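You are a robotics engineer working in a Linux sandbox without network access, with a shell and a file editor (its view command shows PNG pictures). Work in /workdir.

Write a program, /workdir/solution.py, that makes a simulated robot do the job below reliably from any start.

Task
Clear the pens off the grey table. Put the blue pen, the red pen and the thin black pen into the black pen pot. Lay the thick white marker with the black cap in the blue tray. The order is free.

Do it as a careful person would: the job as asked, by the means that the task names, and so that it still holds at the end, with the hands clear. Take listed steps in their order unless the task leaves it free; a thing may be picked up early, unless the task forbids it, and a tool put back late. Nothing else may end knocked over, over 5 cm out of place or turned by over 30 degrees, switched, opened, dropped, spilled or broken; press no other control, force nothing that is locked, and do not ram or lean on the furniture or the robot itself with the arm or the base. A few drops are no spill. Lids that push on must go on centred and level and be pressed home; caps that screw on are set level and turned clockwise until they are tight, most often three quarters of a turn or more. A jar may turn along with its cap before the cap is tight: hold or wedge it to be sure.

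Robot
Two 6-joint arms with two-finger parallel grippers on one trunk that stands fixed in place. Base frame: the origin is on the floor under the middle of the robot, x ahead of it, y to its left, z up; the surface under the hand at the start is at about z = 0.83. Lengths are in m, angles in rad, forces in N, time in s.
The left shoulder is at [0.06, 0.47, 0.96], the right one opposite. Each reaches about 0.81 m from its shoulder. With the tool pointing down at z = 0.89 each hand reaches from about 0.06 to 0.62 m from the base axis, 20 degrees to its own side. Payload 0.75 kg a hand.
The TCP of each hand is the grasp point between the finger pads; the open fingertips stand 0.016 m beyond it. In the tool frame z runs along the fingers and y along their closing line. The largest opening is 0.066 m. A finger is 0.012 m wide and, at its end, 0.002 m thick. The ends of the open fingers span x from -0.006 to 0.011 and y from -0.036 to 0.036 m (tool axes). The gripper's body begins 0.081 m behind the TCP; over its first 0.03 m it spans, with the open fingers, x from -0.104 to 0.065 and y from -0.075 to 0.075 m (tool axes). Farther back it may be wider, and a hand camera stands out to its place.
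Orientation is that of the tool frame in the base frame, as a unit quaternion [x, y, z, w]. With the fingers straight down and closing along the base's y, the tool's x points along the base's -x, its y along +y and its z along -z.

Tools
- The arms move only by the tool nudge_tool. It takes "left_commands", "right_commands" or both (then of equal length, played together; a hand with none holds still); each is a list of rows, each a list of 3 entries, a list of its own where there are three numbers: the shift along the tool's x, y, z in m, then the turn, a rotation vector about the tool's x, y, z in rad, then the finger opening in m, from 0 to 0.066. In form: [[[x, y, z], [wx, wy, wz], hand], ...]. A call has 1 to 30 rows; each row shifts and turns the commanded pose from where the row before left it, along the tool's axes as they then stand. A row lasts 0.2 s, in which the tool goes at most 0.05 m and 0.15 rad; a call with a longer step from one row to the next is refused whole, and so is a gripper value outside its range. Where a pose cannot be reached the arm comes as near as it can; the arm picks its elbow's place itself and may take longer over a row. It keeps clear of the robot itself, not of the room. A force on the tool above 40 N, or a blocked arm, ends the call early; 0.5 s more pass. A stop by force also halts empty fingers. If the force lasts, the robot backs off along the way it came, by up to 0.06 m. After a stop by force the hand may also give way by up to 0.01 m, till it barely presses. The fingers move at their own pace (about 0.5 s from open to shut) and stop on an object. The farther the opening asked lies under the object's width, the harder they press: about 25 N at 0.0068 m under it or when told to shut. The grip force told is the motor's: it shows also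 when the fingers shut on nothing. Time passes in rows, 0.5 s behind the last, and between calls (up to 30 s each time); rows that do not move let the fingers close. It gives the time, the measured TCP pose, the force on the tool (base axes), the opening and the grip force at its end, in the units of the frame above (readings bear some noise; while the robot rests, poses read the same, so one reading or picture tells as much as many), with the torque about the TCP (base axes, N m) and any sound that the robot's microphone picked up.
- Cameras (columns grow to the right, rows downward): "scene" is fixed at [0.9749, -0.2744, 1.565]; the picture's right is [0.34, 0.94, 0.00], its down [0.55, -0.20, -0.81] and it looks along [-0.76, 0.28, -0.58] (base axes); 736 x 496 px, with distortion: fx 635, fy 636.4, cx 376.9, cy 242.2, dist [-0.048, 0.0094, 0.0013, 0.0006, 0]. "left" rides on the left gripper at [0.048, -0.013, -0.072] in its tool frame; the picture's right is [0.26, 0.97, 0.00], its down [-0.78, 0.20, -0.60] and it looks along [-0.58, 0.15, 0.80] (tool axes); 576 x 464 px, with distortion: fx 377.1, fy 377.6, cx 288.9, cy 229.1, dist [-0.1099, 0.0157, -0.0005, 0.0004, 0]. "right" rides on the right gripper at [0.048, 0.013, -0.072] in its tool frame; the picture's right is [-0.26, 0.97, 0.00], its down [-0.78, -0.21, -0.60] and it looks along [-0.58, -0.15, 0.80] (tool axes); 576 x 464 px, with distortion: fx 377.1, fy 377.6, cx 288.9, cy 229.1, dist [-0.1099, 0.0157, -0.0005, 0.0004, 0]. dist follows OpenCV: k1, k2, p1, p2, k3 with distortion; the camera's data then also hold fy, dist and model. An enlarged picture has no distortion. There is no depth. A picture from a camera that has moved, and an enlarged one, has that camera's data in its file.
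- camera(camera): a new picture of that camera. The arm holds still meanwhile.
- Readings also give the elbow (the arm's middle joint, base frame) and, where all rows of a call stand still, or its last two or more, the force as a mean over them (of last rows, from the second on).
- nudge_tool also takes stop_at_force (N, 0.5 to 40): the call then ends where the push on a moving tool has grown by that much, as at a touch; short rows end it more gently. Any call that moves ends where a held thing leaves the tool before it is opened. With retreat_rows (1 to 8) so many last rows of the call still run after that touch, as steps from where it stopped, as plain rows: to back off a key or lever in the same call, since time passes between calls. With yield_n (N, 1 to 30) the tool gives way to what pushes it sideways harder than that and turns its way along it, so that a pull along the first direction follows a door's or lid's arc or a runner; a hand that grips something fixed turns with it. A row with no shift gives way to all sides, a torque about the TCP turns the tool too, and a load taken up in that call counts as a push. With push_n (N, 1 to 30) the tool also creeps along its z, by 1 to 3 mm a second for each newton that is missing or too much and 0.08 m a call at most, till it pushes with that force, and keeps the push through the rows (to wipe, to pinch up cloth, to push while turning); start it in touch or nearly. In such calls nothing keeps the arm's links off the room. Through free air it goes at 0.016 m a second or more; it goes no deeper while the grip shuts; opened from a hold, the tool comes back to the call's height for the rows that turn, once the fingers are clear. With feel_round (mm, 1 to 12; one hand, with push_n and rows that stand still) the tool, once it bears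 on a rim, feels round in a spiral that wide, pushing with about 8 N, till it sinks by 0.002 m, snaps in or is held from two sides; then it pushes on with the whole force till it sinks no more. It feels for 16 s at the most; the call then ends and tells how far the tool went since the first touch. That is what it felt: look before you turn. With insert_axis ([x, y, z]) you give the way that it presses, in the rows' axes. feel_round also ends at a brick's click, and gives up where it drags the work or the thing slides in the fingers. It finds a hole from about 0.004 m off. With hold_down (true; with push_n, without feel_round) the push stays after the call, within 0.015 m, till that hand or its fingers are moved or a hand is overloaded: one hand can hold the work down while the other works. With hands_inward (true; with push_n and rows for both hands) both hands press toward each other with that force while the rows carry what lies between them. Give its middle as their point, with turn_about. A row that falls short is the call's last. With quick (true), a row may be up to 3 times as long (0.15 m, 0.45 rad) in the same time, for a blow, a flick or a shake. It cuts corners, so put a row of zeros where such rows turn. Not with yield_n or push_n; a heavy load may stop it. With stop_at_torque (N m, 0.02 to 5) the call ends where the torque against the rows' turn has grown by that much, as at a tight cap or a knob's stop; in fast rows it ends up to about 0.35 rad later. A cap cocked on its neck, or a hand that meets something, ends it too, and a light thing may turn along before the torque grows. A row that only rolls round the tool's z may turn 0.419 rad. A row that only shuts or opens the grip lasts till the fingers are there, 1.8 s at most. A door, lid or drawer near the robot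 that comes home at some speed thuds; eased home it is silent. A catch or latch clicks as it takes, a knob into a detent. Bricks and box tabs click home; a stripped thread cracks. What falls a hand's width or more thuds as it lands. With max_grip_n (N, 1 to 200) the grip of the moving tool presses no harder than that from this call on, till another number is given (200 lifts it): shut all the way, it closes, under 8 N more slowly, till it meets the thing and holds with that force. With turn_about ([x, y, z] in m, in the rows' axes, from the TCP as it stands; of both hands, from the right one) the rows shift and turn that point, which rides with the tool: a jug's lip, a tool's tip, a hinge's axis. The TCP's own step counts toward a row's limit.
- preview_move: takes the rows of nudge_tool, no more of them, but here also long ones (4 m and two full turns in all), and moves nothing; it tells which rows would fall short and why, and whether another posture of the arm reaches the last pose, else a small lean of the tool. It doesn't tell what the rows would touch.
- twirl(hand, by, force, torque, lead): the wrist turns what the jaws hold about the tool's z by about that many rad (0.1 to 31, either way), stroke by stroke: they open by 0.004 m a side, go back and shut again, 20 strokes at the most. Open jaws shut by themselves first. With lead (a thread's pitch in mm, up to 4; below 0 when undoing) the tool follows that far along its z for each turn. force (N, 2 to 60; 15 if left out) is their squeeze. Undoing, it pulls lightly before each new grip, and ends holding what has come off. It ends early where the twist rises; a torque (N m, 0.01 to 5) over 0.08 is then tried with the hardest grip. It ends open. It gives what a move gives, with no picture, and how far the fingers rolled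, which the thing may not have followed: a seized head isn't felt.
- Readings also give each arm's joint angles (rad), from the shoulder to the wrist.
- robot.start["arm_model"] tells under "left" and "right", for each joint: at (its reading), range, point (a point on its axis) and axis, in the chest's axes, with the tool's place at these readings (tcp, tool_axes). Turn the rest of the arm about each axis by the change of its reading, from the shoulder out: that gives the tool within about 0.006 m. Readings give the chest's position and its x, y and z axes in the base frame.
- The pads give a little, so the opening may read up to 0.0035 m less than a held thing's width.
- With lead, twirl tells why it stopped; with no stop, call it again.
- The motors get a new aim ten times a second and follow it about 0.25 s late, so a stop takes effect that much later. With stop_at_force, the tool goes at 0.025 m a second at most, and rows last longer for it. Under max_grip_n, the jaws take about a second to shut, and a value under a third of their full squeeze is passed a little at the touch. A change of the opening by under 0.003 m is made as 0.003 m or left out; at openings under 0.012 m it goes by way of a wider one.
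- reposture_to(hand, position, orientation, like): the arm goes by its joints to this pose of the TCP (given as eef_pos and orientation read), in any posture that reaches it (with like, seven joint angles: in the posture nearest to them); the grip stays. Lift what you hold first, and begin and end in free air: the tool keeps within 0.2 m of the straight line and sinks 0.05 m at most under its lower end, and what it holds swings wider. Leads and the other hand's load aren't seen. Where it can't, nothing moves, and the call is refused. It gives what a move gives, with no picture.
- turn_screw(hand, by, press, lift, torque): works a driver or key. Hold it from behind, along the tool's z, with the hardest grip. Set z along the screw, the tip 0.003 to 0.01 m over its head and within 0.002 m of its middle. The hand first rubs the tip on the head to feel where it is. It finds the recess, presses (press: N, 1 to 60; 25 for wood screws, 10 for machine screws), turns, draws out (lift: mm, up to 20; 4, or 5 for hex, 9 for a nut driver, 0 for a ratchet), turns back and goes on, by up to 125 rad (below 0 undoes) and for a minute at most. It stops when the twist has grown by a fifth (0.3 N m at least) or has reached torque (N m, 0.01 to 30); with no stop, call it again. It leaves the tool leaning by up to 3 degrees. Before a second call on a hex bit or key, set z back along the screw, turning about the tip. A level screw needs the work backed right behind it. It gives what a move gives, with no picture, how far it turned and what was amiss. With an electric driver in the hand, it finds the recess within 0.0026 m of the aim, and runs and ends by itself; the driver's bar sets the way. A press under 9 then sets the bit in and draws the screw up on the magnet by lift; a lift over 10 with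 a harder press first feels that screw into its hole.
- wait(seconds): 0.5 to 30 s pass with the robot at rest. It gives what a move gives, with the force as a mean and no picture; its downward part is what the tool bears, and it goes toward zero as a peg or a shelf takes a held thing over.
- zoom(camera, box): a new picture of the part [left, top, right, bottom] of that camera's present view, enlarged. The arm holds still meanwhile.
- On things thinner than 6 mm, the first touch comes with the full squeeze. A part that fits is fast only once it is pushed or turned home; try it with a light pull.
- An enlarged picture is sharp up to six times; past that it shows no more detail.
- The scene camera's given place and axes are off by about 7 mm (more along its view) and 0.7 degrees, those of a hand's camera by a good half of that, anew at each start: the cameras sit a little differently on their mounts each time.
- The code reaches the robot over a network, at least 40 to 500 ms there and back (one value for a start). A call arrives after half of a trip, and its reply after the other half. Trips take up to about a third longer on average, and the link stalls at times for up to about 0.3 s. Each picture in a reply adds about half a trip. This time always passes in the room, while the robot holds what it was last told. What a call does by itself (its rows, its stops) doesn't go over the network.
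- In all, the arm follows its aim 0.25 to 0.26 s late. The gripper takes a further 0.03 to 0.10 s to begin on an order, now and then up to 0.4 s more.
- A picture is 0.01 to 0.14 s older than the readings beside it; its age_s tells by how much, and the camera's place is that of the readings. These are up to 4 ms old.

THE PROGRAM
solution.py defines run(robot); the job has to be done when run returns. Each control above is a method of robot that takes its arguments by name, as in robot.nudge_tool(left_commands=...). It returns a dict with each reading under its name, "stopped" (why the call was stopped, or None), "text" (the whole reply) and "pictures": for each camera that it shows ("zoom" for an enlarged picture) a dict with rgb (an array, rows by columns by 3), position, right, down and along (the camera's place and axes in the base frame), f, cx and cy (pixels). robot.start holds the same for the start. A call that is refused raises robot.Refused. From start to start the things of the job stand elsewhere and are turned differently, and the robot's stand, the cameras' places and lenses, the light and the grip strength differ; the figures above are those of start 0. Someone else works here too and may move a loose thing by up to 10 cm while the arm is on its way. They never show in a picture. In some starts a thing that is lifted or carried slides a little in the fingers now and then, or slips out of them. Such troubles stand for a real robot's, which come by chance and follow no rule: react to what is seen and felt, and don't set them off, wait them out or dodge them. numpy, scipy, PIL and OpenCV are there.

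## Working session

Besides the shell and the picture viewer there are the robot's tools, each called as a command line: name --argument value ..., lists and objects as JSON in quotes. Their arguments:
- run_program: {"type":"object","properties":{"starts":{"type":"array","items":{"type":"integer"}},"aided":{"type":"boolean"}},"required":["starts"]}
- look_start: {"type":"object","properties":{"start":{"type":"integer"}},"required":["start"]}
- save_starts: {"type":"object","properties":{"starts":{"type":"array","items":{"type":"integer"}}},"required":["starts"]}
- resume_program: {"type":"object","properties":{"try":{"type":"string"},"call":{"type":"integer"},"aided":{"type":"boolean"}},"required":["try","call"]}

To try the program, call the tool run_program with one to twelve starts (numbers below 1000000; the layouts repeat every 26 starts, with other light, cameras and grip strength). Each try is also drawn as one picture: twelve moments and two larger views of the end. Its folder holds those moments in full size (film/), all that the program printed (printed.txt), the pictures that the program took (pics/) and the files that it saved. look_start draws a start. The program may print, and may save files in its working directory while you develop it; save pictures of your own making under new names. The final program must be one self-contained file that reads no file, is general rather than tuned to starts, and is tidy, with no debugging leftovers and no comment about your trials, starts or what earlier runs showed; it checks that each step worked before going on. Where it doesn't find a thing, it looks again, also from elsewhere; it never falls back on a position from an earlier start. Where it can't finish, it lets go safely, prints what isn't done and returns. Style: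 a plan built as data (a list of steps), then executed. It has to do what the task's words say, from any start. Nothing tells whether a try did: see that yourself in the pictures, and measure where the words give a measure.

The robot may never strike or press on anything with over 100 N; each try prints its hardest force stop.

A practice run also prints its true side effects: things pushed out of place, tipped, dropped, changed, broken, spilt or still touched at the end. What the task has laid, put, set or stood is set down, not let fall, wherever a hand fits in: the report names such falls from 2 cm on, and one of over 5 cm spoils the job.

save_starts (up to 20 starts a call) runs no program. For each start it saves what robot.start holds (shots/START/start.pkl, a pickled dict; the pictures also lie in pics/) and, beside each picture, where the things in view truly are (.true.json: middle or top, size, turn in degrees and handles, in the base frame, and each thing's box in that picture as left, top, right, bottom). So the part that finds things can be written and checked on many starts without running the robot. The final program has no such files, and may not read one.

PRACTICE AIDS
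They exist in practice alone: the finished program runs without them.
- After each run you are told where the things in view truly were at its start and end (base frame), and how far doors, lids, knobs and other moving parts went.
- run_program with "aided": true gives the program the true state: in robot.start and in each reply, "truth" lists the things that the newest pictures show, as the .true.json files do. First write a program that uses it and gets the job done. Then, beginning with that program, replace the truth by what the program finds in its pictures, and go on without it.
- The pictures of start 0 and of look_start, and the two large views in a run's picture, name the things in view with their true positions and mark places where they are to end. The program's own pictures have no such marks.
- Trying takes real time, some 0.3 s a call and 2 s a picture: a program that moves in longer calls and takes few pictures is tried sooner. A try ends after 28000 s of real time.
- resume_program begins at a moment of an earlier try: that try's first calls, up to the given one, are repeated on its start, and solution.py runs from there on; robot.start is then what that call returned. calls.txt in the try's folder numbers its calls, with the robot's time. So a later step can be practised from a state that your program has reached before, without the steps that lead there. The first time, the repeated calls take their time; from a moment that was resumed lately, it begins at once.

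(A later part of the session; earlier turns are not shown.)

```bash
cd /workdir && cat src/c_drive.py src/d_see.py
```

```text
# ---------------------------------------------------------------- moving an arm

class Arm:
    """One arm: its readings, the pose it was last told, and moves made of rows."""

    def __init__(self, robot, side):
        self.robot, self.side = robot, side
        self.opening = FULL_OPENING
        self.load = None  # Balls in the tool frame that cover what it holds.
        self.partner = None
        self.read(robot.start)
        self.aim = (self.tcp, self.axes)

    def read(self, reply):
        self.tcp = np.array(reply[f"{self.side}_eef_pos"], float)
        self.axes = Rotation.from_quat(reply[f"{self.side}_orientation"]).as_matrix()
        self.width = reply[f"{self.side}_width"]
        self.push = reply[f"{self.side}_wrist_force"][2]  # Upward, with the joints' friction in it.
        mirror = -1 if self.side == "left" else 1
        angles = np.delete(np.array(reply[f"{self.side}_joint angles"], float), 2)
        self.joints = angles * [mirror, 1, 1, mirror, 1, mirror]

    def balls(self):
        return arm_balls(self.side, self.joints, self.opening, self.load)

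    def posture(self):
        """The joint angles of the pose it was last told."""
        joints = inverse(self.side, *self.aim, slack=0.25)
        return self.joints if joints is None else joints

    def follow(self, poses):
        """Play one row for each pose. Raises Trouble if the arm is stopped on the way."""
        for first in range(0, len(poses), 30):
            rows, (tcp, axes) = [], self.aim
            for next_tcp, next_axes in poses[first:first + 30]:
                rows.append([(axes.T @ (next_tcp - tcp)).tolist(),
                             spin_of(axes.T @ next_axes).tolist(), self.opening])
                tcp, axes = next_tcp, next_axes
            reply = self.robot.nudge_tool(**{f"{self.side}_commands": rows})
            self.read(reply)
            self.partner.read(reply)
            halted = reply["stopped"] or ("out of reach" if "out of reach" in reply["text"] else None)
            self.aim = (self.tcp, self.axes) if halted else (tcp, axes)
            if halted:
                raise Trouble(f"the {self.side} arm was halted: {halted}")

    def line(self, tcp, axes=None, step=0.025):
        """Go straight to a pose."""
        from_tcp, from_axes = self.aim
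        turn = np.zeros(3) if axes is None else spin_of(from_axes.T @ axes)
        count = int(max(length(tcp - from_tcp) / step, length(turn) / (4 * step))) + 1
        self.follow([(from_tcp + (tcp - from_tcp) * share, from_axes @ spin(turn * share))
                     for share in np.arange(1, count + 1) / count])

    def shift(self, vector, step=0.025):
        self.line(self.aim[0] + vector, step=step)

    def home_in(self, tcp, step=0.025):
        """Shift by what the TCP lacks of this place, so that the sag of the soft joints is made up."""
        self.shift(tcp - self.tcp, step)

    def swing(self, postures):
        """Go through finely spaced postures in rows of a moderate length."""
        poses = [forward(self.side, joints)[:2] for joints in postures]
        kept = []
        for pose, coming in zip(poses, poses[1:]):
            tcp, axes = kept[-1] if kept else self.aim
            if length(coming[0] - tcp) > 0.032 or length(spin_of(axes.T @ coming[1])) > 0.125:
                kept.append(pose)
        self.follow(kept + poses[-1:])

    def rise(self, height):
        """Go straight up as far as the joints allow, and the rest of the height as they can."""
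        (tcp, axes), postures = self.aim, [self.posture()]
        for risen in np.arange(0.005, height + 0.005, 0.005):
            joints = inverse(self.side, tcp + risen * UP, axes, slack=0.06)
            if joints is None:
                postures += spaced([postures[-1], raised(postures[-1], height - risen)])
                break
            postures.append(joints)
        self.swing(postures)

    def feel_down(self, expected, margin=0.012):
        """Step down until the hand bears on something, within a margin of the TCP's expected height."""
        free, stalls = max(self.push, 4.0), 0
        while self.tcp[2] > expected - margin:
            before = self.tcp[2]
            self.shift(-0.003 * UP)
            sunk = before - self.tcp[2]
            stalls = stalls + 1 if sunk < 0.0005 else 0
            if stalls > 3 or sunk < 0.002 and self.push > free + 4.5:
                break
            if sunk > 0.002:
                free = max(self.push, 4.0)
        if self.tcp[2] > expected + margin:
            raise Trouble("something is in the way under the hand")

    def ease_off(self, clearance=None):
        """After a touch, draw up until the hand no longer presses, or has risen by a clearance."""
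        touched = self.tcp[2]
        for _ in range(10):
            self.shift(0.003 * UP)
            if self.tcp[2] - touched > (clearance or 0.0005) or not clearance and self.push < 1.0:
                break

    def set_fingers(self, opening):
        self.opening = opening
        self.follow([self.aim])


def raised(joints, rise):
    """The posture with the wrist higher, drawn in as far as the reach demands."""
    tcp, axes, _ = forward("left", joints)
    wrist = tcp - HAND * axes[:, 2] - SHOULDER["left"]
    height, upper = min(wrist[2] + rise, 0.45), length(UPPER_ARM)
    span = min(np.hypot(length(wrist[:2]), height), LONGEST_REACH - 0.01)
    slope = np.arcsin(height / span)
    shoulder = (np.arctan2(UPPER_ARM[2], UPPER_ARM[0]) - slope
                - np.arccos((upper ** 2 + span ** 2 - FOREARM ** 2) / (2 * upper * span)))
    pitch = np.arccos((FOREARM ** 2 + span ** 2 - upper ** 2) / (2 * FOREARM * span)) - slope
    return np.r_[joints[0], shoulder, max(pitch - shoulder + np.pi / 2, JOINT_LOW[2]), joints[3:]]


def spaced(stops, spacing=0.025):
    path = [stops[0]]
    for a, b in zip(stops, stops[1:]):
        count = int(np.abs(b - a).sum() / spacing) + 1
        path += [a + (b - a) * share for share in np.arange(1, count + 1) / count]
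    return path


def joint_ways(start, goal):
    """Ways between two postures that are straight for the joints, from the lowest to the highest."""
    yield spaced([start, goal])
    for rise in (0.04, 0.08, 0.12, 0.18, 0.25):
        high_start, high_goal = raised(start, rise), raised(goal, rise)
        for stops in ([raised((start + goal) / 2, rise)], [high_start, high_goal],
                      [high_start, np.r_[high_start[:3], goal[3:]], high_goal],
                      [high_start, np.r_[high_goal[:3], start[3:]], high_goal]):
            yield spaced([start, *stops, goal])


def bowed_ways(side, start, goal, point, safe_x):
    """Ways on which a point that rides with the hand goes in a bow, upward and toward a safe x."""
    first, last = (tcp + axes @ point for tcp, axes, _ in (forward(side, start), forward(side, goal)))
    low, high = np.min([JOINT_LOW, start, goal], 0) - 0.03, np.max([JOINT_HIGH, start, goal], 0) + 0.03
    shares = np.linspace(0, 1, int(np.abs(goal - start).sum() / 0.06 + length(last - first) / 0.01) + 8)
    for timing in (shares, shares ** 2, 1 - (1 - shares) ** 2):
        turns = [forward(side, start + (goal - start) * share)[1] for share in timing]
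        for ahead, inward, lift in product((0.5, 0.0), (0.0, 1.3), (0.0, 0.06, 0.13, 0.2)):
            bend = at_height(first + (last - first) * ahead, (first[2] + last[2]) / 2 + lift)
            bend[0] += inward * (safe_x - bend[0])
            places = np.column_stack([(1 - shares) ** 2, 2 * shares * (1 - shares), shares ** 2]) @ [first, bend, last]
            way = [inverse(side, place - axes @ point, axes, slack=0.25) for place, axes in zip(places, turns)]
            if all(joints is not None and (low < joints).all() and (joints < high).all() for joints in way):
                yield spaced(way)


def route(ways, gaps, wanted=0.035):
    """The best of the ways, which come as (cost, postures) with the cheapest first. It should keep
    each of the wanted gaps, or as much of it as its ends have."""
    best, lowest = None, np.inf
    for cost, way in ways:
        if cost >= lowest:
            break
        kept = np.array([gaps(joints) for joints in way[::6] + way[-1:]])
        at_ends, least = kept[[0, -1]].min(0) - 0.004, kept.min(0)
        cost += np.sum(((np.minimum(at_ends, wanted) - least).clip(0) / 0.0025) ** 2)
        if cost < lowest and (least >= np.minimum(at_ends, 0.005)).all():
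            best, lowest = way, cost
    if best is None:
        raise Trouble("there is no clear way for the arm")
    return best

# ---------------------------------------------------------------- pictures

SEARCH_AREA = ((0.15, 0.68), (-0.68, 0.56))
UNKNOWN = 0.3  # Evidence runs up to 1 for a full match; what is hidden counts this much.


class View:
    """A picture without distortion, as maps of features that are NaN where the view is blocked."""

    def __init__(self, picture):
        self.origin = np.array(picture["position"], float)
        self.axes = np.column_stack([picture["right"], picture["down"], picture["along"]])
        self.focal, self.middle = picture["f"], np.array([picture["cx"] + 20, picture["cy"] + 20])
        lens = np.array([[self.focal, 0, picture["cx"]],
                         [0, picture.get("fy", self.focal), picture["cy"]], [0, 0, 1]], float)
        pinhole = np.array([[self.focal, 0, self.middle[0]], [0, self.focal, self.middle[1]], [0, 0, 1]])
        rows, columns = picture["rgb"].shape[:2]
        maps = cv2.initUndistortRectifyMap(lens, np.array(picture.get("dist", np.zeros(5)), float), None,
                                           pinhole, (columns + 40, rows + 40), cv2.CV_32FC1)
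        smooth = cv2.GaussianBlur(picture["rgb"].astype(np.float32), (0, 0), 0.6)
        self.colour = np.log(cv2.remap(smooth, *maps, cv2.INTER_LINEAR, borderValue=(np.nan,) * 3) + 10)
        red, green, blue = self.colour.transpose(2, 0, 1)
        most, least = self.colour.max(2), self.colour.min(2)
        self.maps = {"red": red - np.maximum(green, blue), "blue": blue - red,
                     "white": least, "black": 0.5 * least - 1.5 * most}

    def pixels(self, points):
        seen = (points - self.origin).astype(np.float32) @ self.axes.astype(np.float32)
        return seen[..., :2] * (self.focal / np.maximum(seen[..., 2:], 1e-3)) + self.middle.astype(np.float32)

    def sample(self, feature, points):
        where = np.clip(self.pixels(points).reshape(-1, 2), -9, 9999).astype(np.float32)
        block = np.resize(where, (len(where) // 1024 + 1, 1024, 2))
        values = cv2.remap(self.maps[feature], block, None, cv2.INTER_LINEAR, borderValue=np.nan)
        return values.ravel()[:len(where)].reshape(points.shape[:-1])

    def evidence(self, feature, contrast, inside, outside):
        """How far the feature is stronger at the inside points than at the outside points."""
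        step = (self.sample(feature, inside) - self.sample(feature, outside)) / contrast
        return np.nan_to_num(np.tanh(1.5 * np.maximum(step, -0.2)), nan=UNKNOWN)

    def stands_out(self, feature, contrast, lines, inner, outer):
        """The evidence for a band along each line: stronger than the ground on both its sides."""
        sides = [self.evidence(feature, contrast, lines + side * inner, lines + side * outer) for side in (1, -1)]
        return (0.7 * np.minimum(*sides) + 0.3 * np.maximum(*sides)).mean(1)

    def grain(self, points):
        """The width of a pixel at these points."""
        return np.linalg.norm(points - self.origin, axis=-1) / self.focal

    def hide(self, points, margin, features=None):
        """Block out the convex hull of the points, and a margin of pixels round it."""
        points = points[(points - self.origin) @ self.axes[:, 2] > 0.015]
        if len(points) > 2:
            hull = cv2.convexHull(np.clip(self.pixels(points), -5000, 5000).astype(np.int32))
            mask = np.zeros(self.colour.shape[:2], np.uint8)
            cv2.fillConvexPoly(mask, hull, 1)
            cv2.polylines(mask, [hull], True, 1, 2 * margin + 1)
            for feature in features or self.maps:
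                self.maps[feature][mask > 0] = np.nan

    def hide_balls(self, balls, margin=4):
        ring = circle(12)[:, :2] @ self.axes[:, :2].T
        for *centre, radius in balls:
            if (centre - self.origin) @ self.axes[:, 2] > radius:
                self.hide(centre + ring * radius, margin)

    def note_change(self, before):
        """Add a map of what has changed since an earlier view from nearly the same place."""
        earlier = np.nan_to_num(before.colour + np.nanmedian((self.colour - before.colour)[::4, ::4], (0, 1)))
        window = np.ones((3, 3), np.uint8)
        change = np.maximum(self.colour - cv2.dilate(earlier, window), cv2.erode(earlier, window) - self.colour)
        blocked = np.isnan(self.maps["white"] + before.maps["white"])
        self.maps["change"] = np.where(blocked, np.nan, change.max(2).clip(0)).astype(np.float32)


def table_grid(spacing, z):
    x, y = np.meshgrid(*(np.arange(low, high, spacing) for low, high in SEARCH_AREA))
    return np.column_stack([x.ravel(), y.ravel(), np.full(x.size, z)])


def climb(score, starts, spread, rounds=9, keep=10, children=40):
    """The best parameters near the starts, by random steps that shrink as the match is tightened."""
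    chance = np.random.default_rng(0)
    best = np.atleast_2d(starts)
    for turn in range(rounds):
        steps = chance.normal(size=(keep * children, len(spread))) * spread * 0.72 ** turn
        cloud = np.vstack([best, np.resize(best, steps.shape) + steps])
        values = score(cloud, max(0.0, 1 - turn / (rounds - 4)))
        best = cloud[np.argsort(-values)[:keep]]
    return best[0], float(values.max())


def distinct(places, values, count, apart):
    """Indices of the best few places that lie apart."""
    chosen, values = [], values.copy()
    while len(chosen) < count and np.isfinite(values).any():
        chosen.append(np.argmax(values))
        values[np.linalg.norm((places - places[chosen[-1]])[:, :2], axis=1) < apart] = -np.inf
    return chosen


def finger_corners(opening, side):
    """Corners of a finger's end, of its root and of its carrier in the tool frame."""
    return np.array([[x, side * (opening / 2 + y), z]
                     for z, xs, ys in ((0.0145, (-0.001, 0.0075), (0.0, 0.004)),
                                       (-0.045, (-0.019, 0.0195), (0.005, 0.03)),
                                       (-0.06, (-0.022, 0.022), (0.005, 0.03)))
                     for x in xs for y in ys])


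def camera_offset(view, arm):
    """How far a hand's camera sits from its stated place, from the outline of the open fingers."""
    edges, outward = [], []
    for side in (1, -1):
        corners = finger_corners(arm.width, side)
        for first, normal in ((0, [-1, -side, 0]), (3, [1, side, 0])):
            edges += [corners[first] + (corners[first + 4] - corners[first]) * share
< truncated lines 294-373 >
...irections):
    """The share of the ground round each pose that isn't plain."""
    half = kind.length / 2
    spots = [(along, side * (kind.radius + gap)) for along in np.linspace(-half, half, 7)
             for side in (1, -1) for gap in (0.011, 0.015, 0.02, 0.026)]
    spots += [(end * (half + gap), side) for end in (1, -1) for gap in (0.012, 0.025)
              for side in np.linspace(-0.016, 0.016, 9)]
    along, side = np.array(spots).T[..., None]
    points = centres[:, None] + along * directions[:, None] + side * np.cross(directions, UP)[:, None]
    shade = view.sample("blue" if kind == BLUE_PEN else "black", points)
    usual = np.sort(shade, axis=1)[np.arange(len(shade)), np.isfinite(shade).sum(1) // 2 - 1]
    return np.nan_to_num(np.clip(np.abs(shade - usual[:, None]) / 0.15 - 1, 0, 1), nan=0.1).mean(1)


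def black_pen_merit(view, stick):
    """What speaks for the black pen, and not a shadow or a groove: a near and open sight of it, its full
    width, no bright stripe beside it, and no bearing straight from the scene camera, as upright edges have."""
    along, aside = np.linspace(-0.11, 0.11, 56), np.linspace(-0.032, 0.032, 65)
    across = unit(np.cross(stick.direction, stick.centre - view.origin))
    patch = view.sample("black", stick.centre + along[:, None, None] * stick.direction + aside[:, None] * across)
    middle = np.ma.masked_invalid(patch[np.abs(along) < 0.06])
    profile = (np.ma.median(middle, 0) - np.ma.median(middle[:, np.abs(aside) > 0.012])).filled(0.0)
    stripe = np.clip(-profile[np.abs(aside) > 0.006].min(), 0, 0.5)
    band = profile[np.abs(aside) < 0.0125].clip(1e-3)
    thin = np.clip((9.5 - band.sum() / band.max()) / 3, 0, 1)
    skew = np.cross(unit((stick.centre - view.origin) * [1, 1, 0]), stick.direction)[2]
    upright = np.exp(-(skew / 0.14) ** 4) * (view.origin[2] > TABLE_Z + 0.45)
    return 0.35 - 200 * view.grain(stick.centre) - 0.45 * np.isnan(patch).mean() - 0.8 * stripe - 0.25 * (thin + upright)


def stick_guesses(view, kind):
    """The likeliest rough poses of such a stick on the table."""
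    cells = table_grid(0.012, TABLE_Z + kind.radius)
    cells = cells[np.linalg.norm(cells - view.origin, axis=1) < 3 * (view.origin[2] - TABLE_Z)]
    grid = cells[:, None] + np.array(list(product(range(4), range(4), [0]))) * 0.003
    ring = circle(8)[:, :2] @ view.axes[:, :2].T * (2.2 * kind.radius)
    centres = []
    for feature, contrast, a, b in kind.sections:
        steps = view.sample(feature, grid)[..., None] - view.sample(feature, grid[..., None, :] + ring)
        strength = np.sort(np.clip(np.nan_to_num(steps / contrast), 0, 2))[..., 2:6].mean(2)
        centres += [grid[cell, strength[cell].argmax()] - circle(40) * (a + b) / 2
                    for cell in np.argsort(-strength.max(1))[:400] if strength[cell].max() > 0.2]
    if not centres:
        return []
    centres, directions = np.vstack(centres), np.tile(circle(40), (len(centres), 1))
    values = stick_score(view, kind, centres, directions, 1, 0.014) - 0.7 * clutter(view, kind, centres, directions)
    return [Stick(kind, centres[index], directions[index])
            for index in distinct(centres + 0.05 * directions, values, 8, 0.02)]


def fit_stick(view, guess, hand=None, trust=0.0, blur=1.0):
    """The stick near a guess, to which trust holds it. For a hand's camera, hand is the TCP: the
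    table's height is known there within some millimetres, and its slope within some degrees."""
    kind, yaw = guess.kind, bearing(guess.direction)
    level = TABLE_Z + kind.radius
    frame = np.array([heading(yaw), heading(yaw + np.pi / 2)])
    leeway = [0.02 if kind == BLACK_PEN else 0.008, 0.012]

    def poses(values):
        turn, stretch, slope = values[:, 2:].T
        centres = at_height(guess.centre, level) + values[:, :2] @ frame
        directions = heading(yaw + turn) * np.cos(slope)[:, None] + UP * np.sin(slope)[:, None]
        return view.origin + (centres - view.origin) * (1 + stretch[:, None]), directions

    def score(values, slack):
        centres, directions = poses(values)
        match = stick_score(view, kind, centres, directions, slack * blur)
        if hand is None:
            return match
        along = np.sum(((hand - centres) * directions)[:, :2], axis=1).clip(-0.07, 0.07)
        nearest = centres + directions * along[:, None]
        play = 0.005 + 0.05 * np.linalg.norm((nearest - hand)[:, :2], axis=1)
        strayed = np.column_stack([(centres - guess.centre) @ frame.T / leeway, values[:, 2] / 0.07])
        return match - 0.015 * (((nearest[:, 2] - level) / play) ** 2 + (values[:, 4] / 0.06) ** 2
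                                + trust * np.sum(strayed ** 2, axis=1))

    loose = 0 if hand is None else 1
    best, value = climb(score, np.zeros(5), np.array([0.006, 0.006, 0.07, 0.04 * loose, 0.04 * loose]),
                        rounds=9 + 3 * loose)
    centres, directions = poses(best[None])
    return Stick(kind, centres[0], directions[0], value)


def align_near_end(view, stick):
    """The stick slid along itself, till its nearer end lies where its sharp outline ends in a close
    view. The fit by colour alone may take the soft shadow beyond that end for more of the stick."""
    view.maps["sharp"] = np.hypot(*np.gradient(cv2.GaussianBlur(view.maps["white"], (0, 0), 0.8)))
    near = stick.direction * np.sign(stick.direction @ (view.origin - stick.centre))
    across = unit(np.cross(near, stick.centre - view.origin)) * np.linspace(-0.006, 0.006, 25)[:, None]
    shifts = np.arange(-0.036, 0.009, 0.001)
    rungs = stick.centre + (stick.kind.length / 2 + shifts)[:, None, None] * near + across
    sharp = np.fmax.reduce(view.sample("sharp", rungs), axis=1).clip(0.06, 0.14) - 0.1
    shift = shifts[np.argmax(np.cumsum(np.nan_to_num(sharp) - 0.002 * np.sign(shifts)))]
    return Stick(stick.kind, stick.centre + shift * near, stick.direction, stick.score)


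def stick_candidates(view, kind, hand=None):
    sticks = [fit_stick(view, guess, hand) for guess in stick_guesses(view, kind)]
    for stick in sticks:
        stick.score -= 0.7 * clutter(view, kind, stick.centre[None], stick.direction[None])[0]
        if kind == BLACK_PEN:
            stick.score += black_pen_merit(view, stick)
    return sticks


# ---------------------------------------------------------------- finding the table, the pot and the tray

def front_edge(view, low, high):
    """Points along the table's front edge, where it turns bright between these x, or None."""
    y = np.linspace(*SEARCH_AREA[1], 100)

    def line(values):
        return np.stack(np.broadcast_arrays(values[:, :1] + values[:, 1:] * y, y, TABLE_Z), -1)

    def score(values, slack):
        reach = np.array([0.004 + 0.002 * slack, 0, 0])
        step = view.sample("white", line(values) + reach) - view.sample("white", line(values) - reach)
        return np.nansum(np.clip(step, -0.5, 0.5), axis=1) / (0.5 * np.isfinite(step).sum(1) + 3)

    guesses = np.array(list(product(np.arange(low, high, 0.003), np.linspace(-0.1, 0.1, 15))))
    best, value = climb(score, guesses[np.argmax(score(guesses, 1))], np.array([0.002, 0.01]))
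    return line(best[None])[0] if value > 0.45 else None


def pot_score(view, feet, slack):
    """How well the picture shows the pot standing on each of these points."""
    toward = view.origin - feet
    azimuth = np.arctan2(toward[:, 1], toward[:, 0])[:, None]
    graze = np.arccos(np.minimum(POT_RADIUS / np.linalg.norm(toward[:, :2], axis=1), 0.9))[:, None]
    margin = (np.maximum(1.5 * view.grain(feet), 0.0012) + slack * 0.006)[:, None, None]
    fan, ladder = np.linspace(-1, 1, 11), np.linspace(0.1, 0.9, 6) * POT_HEIGHT

    def edge(angles, heights, inside, outside, contrast=0.5):
        radial, axis = heading(angles), feet[:, None] + UP * np.asarray(heights)[..., None]
        return view.evidence("black", contrast, axis + radial * (POT_RADIUS + inside),
                             axis + radial * (POT_RADIUS + outside)).mean(1)

    foot = edge(azimuth + fan * graze, 0.0, -1.5 * margin, 1.5 * margin)
    walls = [edge(azimuth + side * graze + 0 * ladder, ladder, -margin, margin) for side in (1, -1)]
    far_rim = edge(azimuth + np.pi + fan * 1.3, POT_HEIGHT, -0.002 - 1.5 * margin, 1.5 * margin)
    mouth = edge(azimuth + fan * 1.2, POT_HEIGHT, -0.002 - 1.5 * margin, -0.001, contrast=0.3)
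    lip = edge(azimuth + np.pi + fan * 1.3, POT_HEIGHT, -0.002 - 1.5 * margin, -0.001, contrast=0.3)
    return 0.3 * foot + 0.15 * np.sum(walls, 0) + 0.2 * np.maximum(far_rim, lip) + 0.2 * mouth


def fit_pot(view, near=None, reach=0.13):
    """The middle of the pot's foot, anywhere or near a given place, or None if it isn't shown."""
    grid = table_grid(0.008, TABLE_Z)
    if near is not None:
        grid = grid[np.linalg.norm((grid - near)[:, :2], axis=1) < reach]

    def feet(values):
        places = np.column_stack([values[:, :2], np.full(len(values), TABLE_Z)])
        return view.origin + (places - view.origin) * (1 + values[:, 2:])

    def score(values, slack):
        return pot_score(view, feet(values), slack) - 0.01 * ((feet(values)[:, 2] - TABLE_Z) / 0.01) ** 2

    fits = [climb(score, [*guess[:2], 0], np.array([0.005, 0.005, 0.015]))
            for guess in grid[distinct(grid, pot_score(view, grid, 1), 4, 0.02)]]
    best, value = max(fits, key=lambda fit: fit[1], default=(None, 0))
    return feet(best[None])[0] if value > 0.55 else None


@dataclass
class Tray:
    centre: np.ndarray
    yaw: float  # Of its long side.

    def room(self, points):
        """How far all the points lie inside its walls."""
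        within = np.abs((points - self.centre) @ spin(UP * self.yaw))[:, :2]
        return np.min([TRAY_LENGTH / 2, TRAY_WIDTH / 2] - within)

    def balls(self):
        """Balls along its walls."""
        corners = np.array([[1, 1], [1, -1], [-1, -1], [-1, 1], [1, 1]]) * [TRAY_LENGTH / 2, TRAY_WIDTH / 2]
        walls = np.vstack([np.linspace(a, b, 22) for a, b in zip(corners, corners[1:])])
        points = self.centre + walls @ spin(UP * self.yaw).T[:2] + UP * (TRAY_HEIGHT - 0.006)
        return np.column_stack([points, np.full(len(points), 0.006)])


def tray_score(view, poses, slack):
    """How well the picture shows the blue tray at each pose (x, y, yaw of its long side)."""
    centres = poses * [1, 1, 0] + UP * TABLE_Z
    margin = (np.maximum(2 * view.grain(centres), 0.005) + slack * 0.014)[:, None, None]
    edges = []
    for quarter in range(4):
        out, along = (heading(poses[:, 2] + turns * np.pi / 2)[:, None] for turns in (quarter, quarter + 1))
        depth, breadth = (TRAY_WIDTH, TRAY_LENGTH) if quarter % 2 else (TRAY_LENGTH, TRAY_WIDTH)
        edge = centres[:, None] + out * depth / 2 + along * breadth * np.linspace(-0.42, 0.42, 8)[:, None]
        edge = edge + UP * TRAY_HEIGHT * (np.sum((edge - view.origin) * out, axis=2, keepdims=True) > 0)
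        edges.append(view.evidence("blue", 0.4, edge - out * margin, edge + out * margin).mean(1))
    return np.mean(edges, 0)


def fit_tray(view, former=None):
    """The blue tray, or None if it isn't shown. The former one stands if it matches nearly as well."""
    grid = table_grid(0.015, TABLE_Z)
    blue = np.nan_to_num(view.sample("blue", grid), nan=np.inf)
    grid = grid[blue > np.percentile(np.append(blue[np.isfinite(blue)], 0), 20) + 0.2]
    guesses = np.array([[x, y, yaw] for x, y, _ in grid for yaw in np.arange(15) * np.pi / 15] + [[0.0] * 3])
    fits = [climb(lambda poses, slack: tray_score(view, poses, slack), guess, np.array([0.01, 0.01, 0.1]))
            for guess in guesses[distinct(guesses, tray_score(view, guesses, 1), 3, 0.03)]]
    best, value = max(fits, key=lambda fit: fit[1])
    if former and tray_score(view, np.array([[*former.centre[:2], former.yaw]]), 0)[0] > value - 0.15:
        return former
    return Tray(at_height(best, TABLE_Z), best[2]) if value > 0.55 else None


# ---------------------------------------------------------------- a pen over the pot

def newcomer_score(view, starts, directions, places, slack):
    """How well something as thin as a pen has come into the view at these places along each line."""
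    across = unit(np.cross(directions, starts - view.origin))[:, None] * PEN_RADIUS
    return view.stands_out("change", 0.25, starts[:, None] + places[:, None] * directions[:, None],
                           0.4 * across, (1.6 + slack) * across)


@dataclass
class Sighting:
    """A held pen as one view shows it."""
    eye: np.ndarray
    tip: np.ndarray
    swing: float  # How far it has swung on between the fingers.
    match: float


def fit_hanging_pen(view, pinch, axes, slant, hang):
    """A pen that has just been lowered: it hangs this far from the pinch, at about this slant to the tool."""
    spread = np.array([0.018, 0.018, 0.012, 0.15, 0.05])

    def lines(values):
        angle = slant + values[:, 3]
        down = unit(np.column_stack([-np.cos(angle), values[:, 4], np.sin(angle)])) @ axes.T
        return pinch + values[:, :3] + hang * down, -down

    def match(values, slack):
        return (newcomer_score(view, *lines(values), np.linspace(0.006, 0.06, 12), slack)
                - 0.5 * newcomer_score(view, *lines(values), np.linspace(-0.025, 0.0, 6), slack))

    def score(values, slack):
        strayed = (values / spread) ** 2
        return match(values, slack) - 0.012 * np.delete(strayed, 3, 1).sum(1) - 0.05 * np.log1p(strayed[:, 3])

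    guesses = np.random.default_rng(0).normal(size=(12000, 5)) * spread
    guesses[::2, 3] *= 4
    best, _ = climb(score, guesses[np.argsort(-score(guesses, 1))[:10]], 0.4 * spread, rounds=11)
    return Sighting(view.origin, lines(best[None])[0][0], best[3], match(best[None], 0)[0])


def locate_tip(expected, sightings):
    """The place that best agrees with the expected one and with the sightings. These are surer
    sideways than upward, where the tip fades into the dark pot and the pen seems a little short."""
    rows, misses = [np.eye(3) / 0.012], [np.zeros(3)]
    for sighting in sightings:
        ray = unit(sighting.tip - sighting.eye)
        sideways = unit(np.cross(ray, UP))
        upward = np.cross(sideways, ray)
        rows.append(np.array([sideways / 0.004, upward / 0.008]) * np.clip((sighting.match - 0.55) / 0.3, 0, 1))
        misses.append(rows[-1] @ (sighting.tip - 0.004 * upward - expected))
    return expected + np.linalg.lstsq(np.vstack(rows), np.concatenate(misses), rcond=None)[0]


def leaning_pen_score(view, pot):
    """How well the view shows that a pen has come to lean on the pot's rim."""
    top, skew = (grid.ravel() for grid in np.meshgrid(np.arange(72) * np.pi / 36, np.linspace(-1.3, 1.3, 13)))
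    rims = pot + heading(top) * (POT_RADIUS - 0.008) + UP * POT_HEIGHT
    feet = pot - heading(top + skew) * (POT_RADIUS - 0.006) + UP * POT_FLOOR
    return newcomer_score(view, rims, unit(rims - feet), np.linspace(-0.012, 0.022, 8), 0.3).max()
```

```bash
cd /workdir && cat src/e_table.py src/f_plan.py
```

```text
# ---------------------------------------------------------------- what is known of the table

class Table:
    """Where the things were last seen, and the pictures that tell it."""

    def __init__(self, robot, arms):
        self.robot, self.arms = robot, arms
        self.scene = View(robot.start["pictures"]["scene"])
        self.scene_error = np.zeros(3)
        self.mounts = {side: (np.zeros(3), 0.0) for side in arms}
        self.pot = self.tray = self.edge = None
        self.sticks = {}
        self.placed = set()
        self.pot_filled = False
        self.ghosts = []  # Sticks that a closer look did not bear out; from afar they count for less.

    def view(self, camera):
        """A new picture with the arms blocked out."""
        view = View(self.robot.camera(camera=camera)["pictures"][camera])
        if camera == "scene":
            view.origin += self.scene_error
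        else:
            arm = self.arms[camera]
            if arm.width > 0.03 and self.mounts[camera][1] < 0.9:
                self.mounts[camera] = max(self.mounts[camera], camera_offset(view, arm), key=lambda fit: fit[1])
            view.origin += arm.axes @ self.mounts[camera][0]
            for side in (1, -1):
                view.hide(arm.tcp + finger_corners(arm.width, side) @ arm.axes.T, 6)
            if arm.load is not None:
                view.hide_balls(np.column_stack([arm.tcp + arm.load[:, :3] @ arm.axes.T, arm.load[:, 3]]))
        return self.without_arms(view, but=camera)

    def without_arms(self, view, but=None):
        for arm in self.arms.values():
            if arm.side != but:
                view.hide_balls(arm_balls(arm.side, arm.joints, arm.opening))
        return view

    def pot_views(self, side):
        """Pictures of the pot and the room above it, by that hand's camera and by the scene camera."""
        views = [self.view(side)]
        room = self.pot + np.vstack([circle(8) * 0.13, circle(8) * 0.07 + UP * 0.26])
        corners = self.scene.pixels(room) - 20
        rows, columns = np.array(self.scene.colour.shape[:2]) - 40
        box = np.clip([*corners.min(0), *corners.max(0)], 0, [columns, rows] * 2).astype(int)
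        if min(box[2:] - box[:2]) > 60:
            enlarged = View(self.robot.zoom(camera="scene", box=box.tolist())["pictures"]["zoom"])
            enlarged.origin += self.scene_error
            views.append(self.without_arms(enlarged))
        return views

    def survey(self, camera, pens=None):
        """Take a picture and note all that it shows. Returns the sticks seen, by kind: the marker
        and the given pens, else those that are not yet in the pot."""
        view = self.view(camera)
        hand = self.arms[camera].tcp if camera in self.arms else None
        if hand is None or self.pot is None or length((self.pot - hand)[:2]) < 0.25:
            pot = fit_pot(view, None if hand is None else self.pot)
            self.pot = self.pot if pot is None else pot
        if hand is None or self.tray is None or length((self.tray.centre - hand)[:2]) < 0.25:
            self.tray = fit_tray(view) or self.tray
        self.hide_surroundings(view, self.pot, self.find_edge(view, hand))
        seen = self.sticks_in(view, hand, [pen for pen in PENS if pen not in self.placed] if pens is None else pens)
        self.sticks.update({kind: stick for kind, stick in seen.items()
                            if stick.score > 0.55 or kind not in self.sticks})
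        return seen

    def glimpse(self, side, kind):
        """Such a stick as a hand's camera shows it, or None. Nothing is noted."""
        view = self.view(side)
        pot = None if self.pot is None else fit_pot(view, self.pot)
        self.hide_surroundings(view, self.pot if pot is None else pot, None)
        pens = [pen for pen in PENS if pen == kind or pen not in self.placed]
        return self.sticks_in(view, self.arms[side].tcp, pens).get(kind)

    def sticks_in(self, view, hand, pens):
        """The best match for the marker and for each of these pens. What is matched is then blocked out."""
        seen = {}
        for kind in (MARKER, *pens):
            sticks = stick_candidates(view, kind, hand)
            for stick, ghost in product(sticks, self.ghosts):
                if ghost.kind == kind and ghost.lies_like(stick, 0.04) and length(stick.centre - view.origin) > 0.33:
                    stick.score -= 0.15
            best = max(sticks, key=lambda stick: stick.score, default=None)
            if best and best.score > 0.45:
                seen[kind] = best
                view.hide_balls(best.balls() + [0, 0, 0, 0.002], 1)
        return seen

    def find_edge(self, view, hand):
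        """Note the table's front edge: from the scene camera, or from a hand's that looks at a place near it."""
        focus = view.origin + view.axes[:, 2] * (TABLE_Z - view.origin[2]) / view.axes[2, 2]
        if self.edge is None:
            edge = front_edge(view, 0.15, 0.4)
        elif hand is None or focus[0] < self.edge + 0.12:
            edge = front_edge(view, self.edge - 0.04, self.edge + 0.04)
        else:
            return None
        if edge is not None:
            self.edge = np.interp(0.0 if hand is None else focus[1], edge[:, 1], edge[:, 0])
        return edge

    def hide_surroundings(self, view, pot, edge):
        """Block out the pot with what stands in it, and the dark ground in front of the table."""
        if pot is not None:
            view.hide(np.vstack([pot + circle(16) * 0.042 + UP * z for z in (0, POT_HEIGHT)]), 1)
            if self.pot_filled:
                view.hide(np.vstack([pot + circle(16) * 0.042 + UP * POT_HEIGHT,
                                     pot + circle(16) * 0.065 + UP * 0.135]), 1)
        if edge is None and self.edge is not None:
            edge = np.linspace(*([self.edge - 0.02, y, TABLE_Z] for y in SEARCH_AREA[1]), 100)
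        if edge is not None:
            view.hide(np.vstack([edge - [depth, 0, 0] for depth in np.arange(0, 0.3, 0.02)]), 2, ["black"])

    def track(self, arm, stick, trust):
        """The stick as the hand's camera shows it now, near where it was, or None."""
        view = self.view(arm.side)
        self.hide_surroundings(view, self.pot, None)
        found = max((fit_stick(view, stick, arm.tcp, trust, blur) for blur in (1.0, 0.5, 0.2)),
                    key=lambda fit: fit.score)
        if found.score < 0.4:
            return None
        return align_near_end(view, found) if stick.kind == BLACK_PEN else found

    def calibrate(self, rough, close, unchanged):
        """Learn the scene camera's error from a stick that it showed and a hand then saw from close by.
        The pot and the tray are moved by it as far as they are still as the scene camera showed them."""
        error = (close.centre - rough.centre) * [1, 1, 0]
        if close.lies_like(rough, 0.045) and length(self.scene_error + error) < 0.045:
            self.scene_error = self.scene_error + error
            if any(self.pot is thing for thing in unchanged):
                self.pot = self.pot + error
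            for thing in (self.tray, *self.sticks.values()):
                if any(thing is other for other in unchanged):
                    thing.centre = thing.centre + error

    def middle_x(self):
        """The middle of the table's free strip."""
        return (self.edge or 0.25) + 0.15

    def in_tray(self, stick):
        """Whether this is the marker, lying inside the tray's walls."""
        return stick.kind == MARKER and self.tray is not None and self.tray.room(stick.balls()[:, :3]) > MARKER_RADIUS

    def gap(self, balls):
        """How far the balls of a hand keep from the pot, the arms' bases and what stands behind the table."""
        back = 0.62 if self.edge is None else max(0.62, self.edge + TABLE_DEPTH - 0.02)
        gaps = [back - np.max(balls[:, 0] + balls[:, 3]), self.gap_to_pot(balls)]
        return min(gaps + [gap_to_cylinder(balls, shoulder, 0.085, 1.02) for shoulder in SHOULDER.values()])

    def gap_to_pot(self, balls):
        if self.pot is None:
            return np.min(balls[:, 2] - balls[:, 3]) - TABLE_Z - POT_HEIGHT
        if self.pot_filled:
            return gap_to_cylinder(balls, self.pot, POT_RADIUS + 0.012, TABLE_Z + 0.135)
        return gap_to_cylinder(balls, self.pot, POT_RADIUS, TABLE_Z + POT_HEIGHT)

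    def low_things(self, but):
        """Balls that cover the tray's walls and all loose sticks but one."""
        things = [stick for kind, stick in self.sticks.items() if kind not in (but, *self.placed)] + [self.tray]
        return np.vstack([thing.balls() for thing in things if thing] + [[0.0, 0.0, 0.0, 0.0]])


# ---------------------------------------------------------------- choosing poses

PINCH = np.array([0.005, 0.0, 0.0125])  # Where the fingertips hold a stick, in the tool frame.
CAMERA = {"left": np.array([0.048, -0.013, -0.072]), "right": np.array([0.048, 0.013, -0.072])}
SIGHT = {"left": np.array([-0.47, 0.13, 0.873]), "right": np.array([-0.47, -0.13, 0.873])}
PEN_HIGH, PEN_HOVER = 0.21, 0.145  # Heights of a held pen's tip above the table, over the pot.


@dataclass
class Grasp:
    """A way to take a stick. The fingers slant toward the azimuth, where the stick's middle lies at
    the distance reach; they may also be rolled round the stick."""
    stick: Stick
    side: str
    azimuth: float
    tilt: float
    roll: float
    reach: float
    opening: float
    swing: float = 0.0  # How far the stick has since swung on between the fingers.
    setbacks: int = 0  # How often its delivery has had to begin again.

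    def along(self):
        """The stick's direction away from the hand."""
        return self.stick.direction * np.sign(self.stick.direction @ heading(self.azimuth))

    def pose(self):
        along = self.along()
        axes = spin(along * self.roll) @ tool_axes(bearing(along), self.tilt)
        return self.stick.centre - self.reach * along - axes @ PINCH, axes

    def room_to_edge(self, table):
        """How far both open fingertips stand inside the table's front edge."""
        tcp, axes = self.pose()
        return (tcp + axes @ PINCH)[0] - abs(axes[0, 1]) * self.opening / 2 - (table.edge or 0.2)

    def slant(self):
        return self.tilt + self.swing

    def middle(self):
        """The held stick's middle in the tool frame."""
        return held_point(self.slant(), self.reach)

    def swung_down(self, tcp, axes):
        """Balls that cover the held stick if it has swung half or all of the way to hanging."""
        along = np.linspace(0, self.reach + self.stick.kind.length / 2, 8)[:, None]
        halfway = unit(axes @ (held_point(self.slant(), 1.0) - PINCH) - UP)
        return np.column_stack([tcp + axes @ PINCH + np.vstack([along * halfway, -along * UP]), np.full(16, 0.008)])

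    def load(self):
        """Balls in the tool frame that cover the held stick."""
        kind = self.stick.kind
        along = self.reach + np.linspace(-0.5, 0.5, 15) * kind.length
        return np.column_stack([held_point(self.slant(), along), np.full(15, kind.radius + 0.003)])


def held_point(tilt, distance):
    """The point of a held stick at a distance from the pinch, in the tool frame."""
    return PINCH + np.multiply.outer(distance, [-np.cos(tilt), 0.0, np.sin(tilt)])


def upright_axes(side, pot, tilt):
    """The easiest way to hold a pen over and in the pot: its cost and the tool's axes. The pen's top
    leans away from the hand if it can, so that it falls clear of the fingers."""
    options = []
    for turn, lean in product((-75, -60, -45, -30, -15, 15, 30, 45, 60, 75), (8, 0, -10, -20)):
        pointing = bearing(pot - SHOULDER[side]) + turn * DEGREE
        axes = tool_axes(pointing + np.pi, tilt + (lean - 90) * DEGREE)
        cost = max(strain(side, at_height(pot, z) - axes @ held_point(tilt, 0.114), axes)
                   for z in (TABLE_Z, TABLE_Z + PEN_HIGH))
        options.append((cost + abs(lean - 8) / 20 + 0.3 * (1 - np.cos(pointing)), axes))
    return min(options, key=lambda option: option[0])


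def level_axes(side, tray, tilt):
    """The easiest way to hold the marker along the tray: its cost and the tool's axes."""
    options = []
    for end, turn in product((0, np.pi), (0, 15, -15, 30, -30, 45, -45)):
        axes = tool_axes(tray.yaw + end + turn * DEGREE, tilt)
        cost = max(strain(side, tray.centre + UP * z - axes @ PINCH, axes) for z in (0.01, 0.16))
        options.append((cost + abs(turn) / 40, axes))
    return min(options, key=lambda option: option[0])


def choose_grasp(table, stick, failed, favoured=None):
    """The grasp that is easiest to reach and to deliver from, and keeps clear of the neighbours."""
    if stick.kind == MARKER:
        tilts, reaches, openings = (15, 5, 25, 35), (0.0, 0.015, -0.015), (0.048, 0.034)
    else:
        tilts, reaches, openings = (35, 25, 15), (0.043, 0.033), (0.04, 0.028, 0.02)
    neighbours = table.low_things(but=stick.kind)
    best, lowest = None, np.inf
    for side, tilt in product(SHOULDER, tilts):
        delivery, _ = (level_axes(side, table.tray, tilt * DEGREE) if stick.kind == MARKER
                       else upright_axes(side, table.pot, tilt * DEGREE))
        for end, roll, reach, opening in product((0, np.pi), (0, 10, -10), reaches, openings):
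            grasp = Grasp(stick, side, bearing(stick.direction) + end, tilt * DEGREE, roll * DEGREE, reach, opening)
            cost = (delivery + abs(tilt - tilts[0]) / 20 + abs(roll) / 10 + 50 * abs(reach - reaches[0])
                    + 30 * (openings[0] - opening))
            cost += sum(1.0 + 0.7 * (other.tilt == grasp.tilt) for other in failed
                        if other.stick.lies_like(stick, 0.03) and alike(other, grasp))
            cost += 0.6 * (favoured is not None and not alike(favoured, grasp))
            tcp, axes = grasp.pose()
            if cost < lowest:
                cost += strain(side, tcp, axes) + 0.3 * strain(side, tcp - 0.09 * axes[:, 2], axes)
            if cost < lowest:
                way = np.vstack([hand_balls(tcp - back * axes[:, 2], axes, opening) for back in (0, 0.03, 0.09)])
                swept = np.vstack([way] + [hand_balls(tcp, axes, opening * share) for share in (0.3, 0.65)])
                cost += 3 * shortfall(table.gap(way), 0.03) + 2 * shortfall(gap_between(swept, neighbours), 0.008)
                cost += min(shortfall(grasp.room_to_edge(table) + 0.008, 0.016), 1.5)
            if cost < lowest:
                best, lowest = grasp, cost
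    if best is None:
        raise Trouble(f"the {stick.kind.name} is out of reach")
    return best


def alike(grasp, other):
    return grasp.side == other.side and np.cos(grasp.azimuth - other.azimuth) > 0.7


def choose_parking(side, eye):
    """A resting pose, turned outward as far as the scene camera at the eye needs to see the table."""
    rays = unit(np.array(list(product(np.linspace(0.25, 0.55, 11), np.linspace(-0.45, 0.45, 31), [TABLE_Z]))) - eye)
    options = []
    for turn in np.array([0.1, 0.6, 1.1, 1.5]) * np.sign(SHOULDER[side][1]):
        pose = at_height(SHOULDER[side] + 0.22 * heading(turn), 1.12), tool_axes(turn, 0.0)
        balls = arm_balls(side, inverse(side, *pose), FULL_OPENING)
        aside = np.linalg.norm(np.cross((balls[:, :3] - eye)[:, None], rays), axis=2)
        options.append(((aside < balls[:, 3:] + 0.01).any(0).mean() + 0.08 * abs(turn), pose))
    return min(options, key=lambda option: option[0])[1]


def choose_vantage(side, point, distance, facing, hindrance):
    """A pose from which the hand's camera sees the point from above, facing that way if it can.
    hindrance gives the further cost of a posture."""
    best, lowest = None, np.inf
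    for turn, tilt, farther in product(sorted(range(-165, 181, 15), key=abs), (10, 0, 20, 30), (0.0, 0.06)):
        axes = tool_axes(facing + turn * DEGREE, tilt * DEGREE)
        tcp = point - axes @ (SIGHT[side] * (distance + farther) + CAMERA[side])
        cost = abs(turn) / 60 + abs(tilt - 10) / 25 + 10 * farther
        if cost < lowest:
            cost += strain(side, tcp, axes)
        if cost < lowest:
            cost += hindrance(inverse(side, tcp, axes))
        if cost < lowest:
            best, lowest = (tcp, axes), cost
    if best is None:
        raise Trouble(f"the {side} hand can't get a view")
    return best
```

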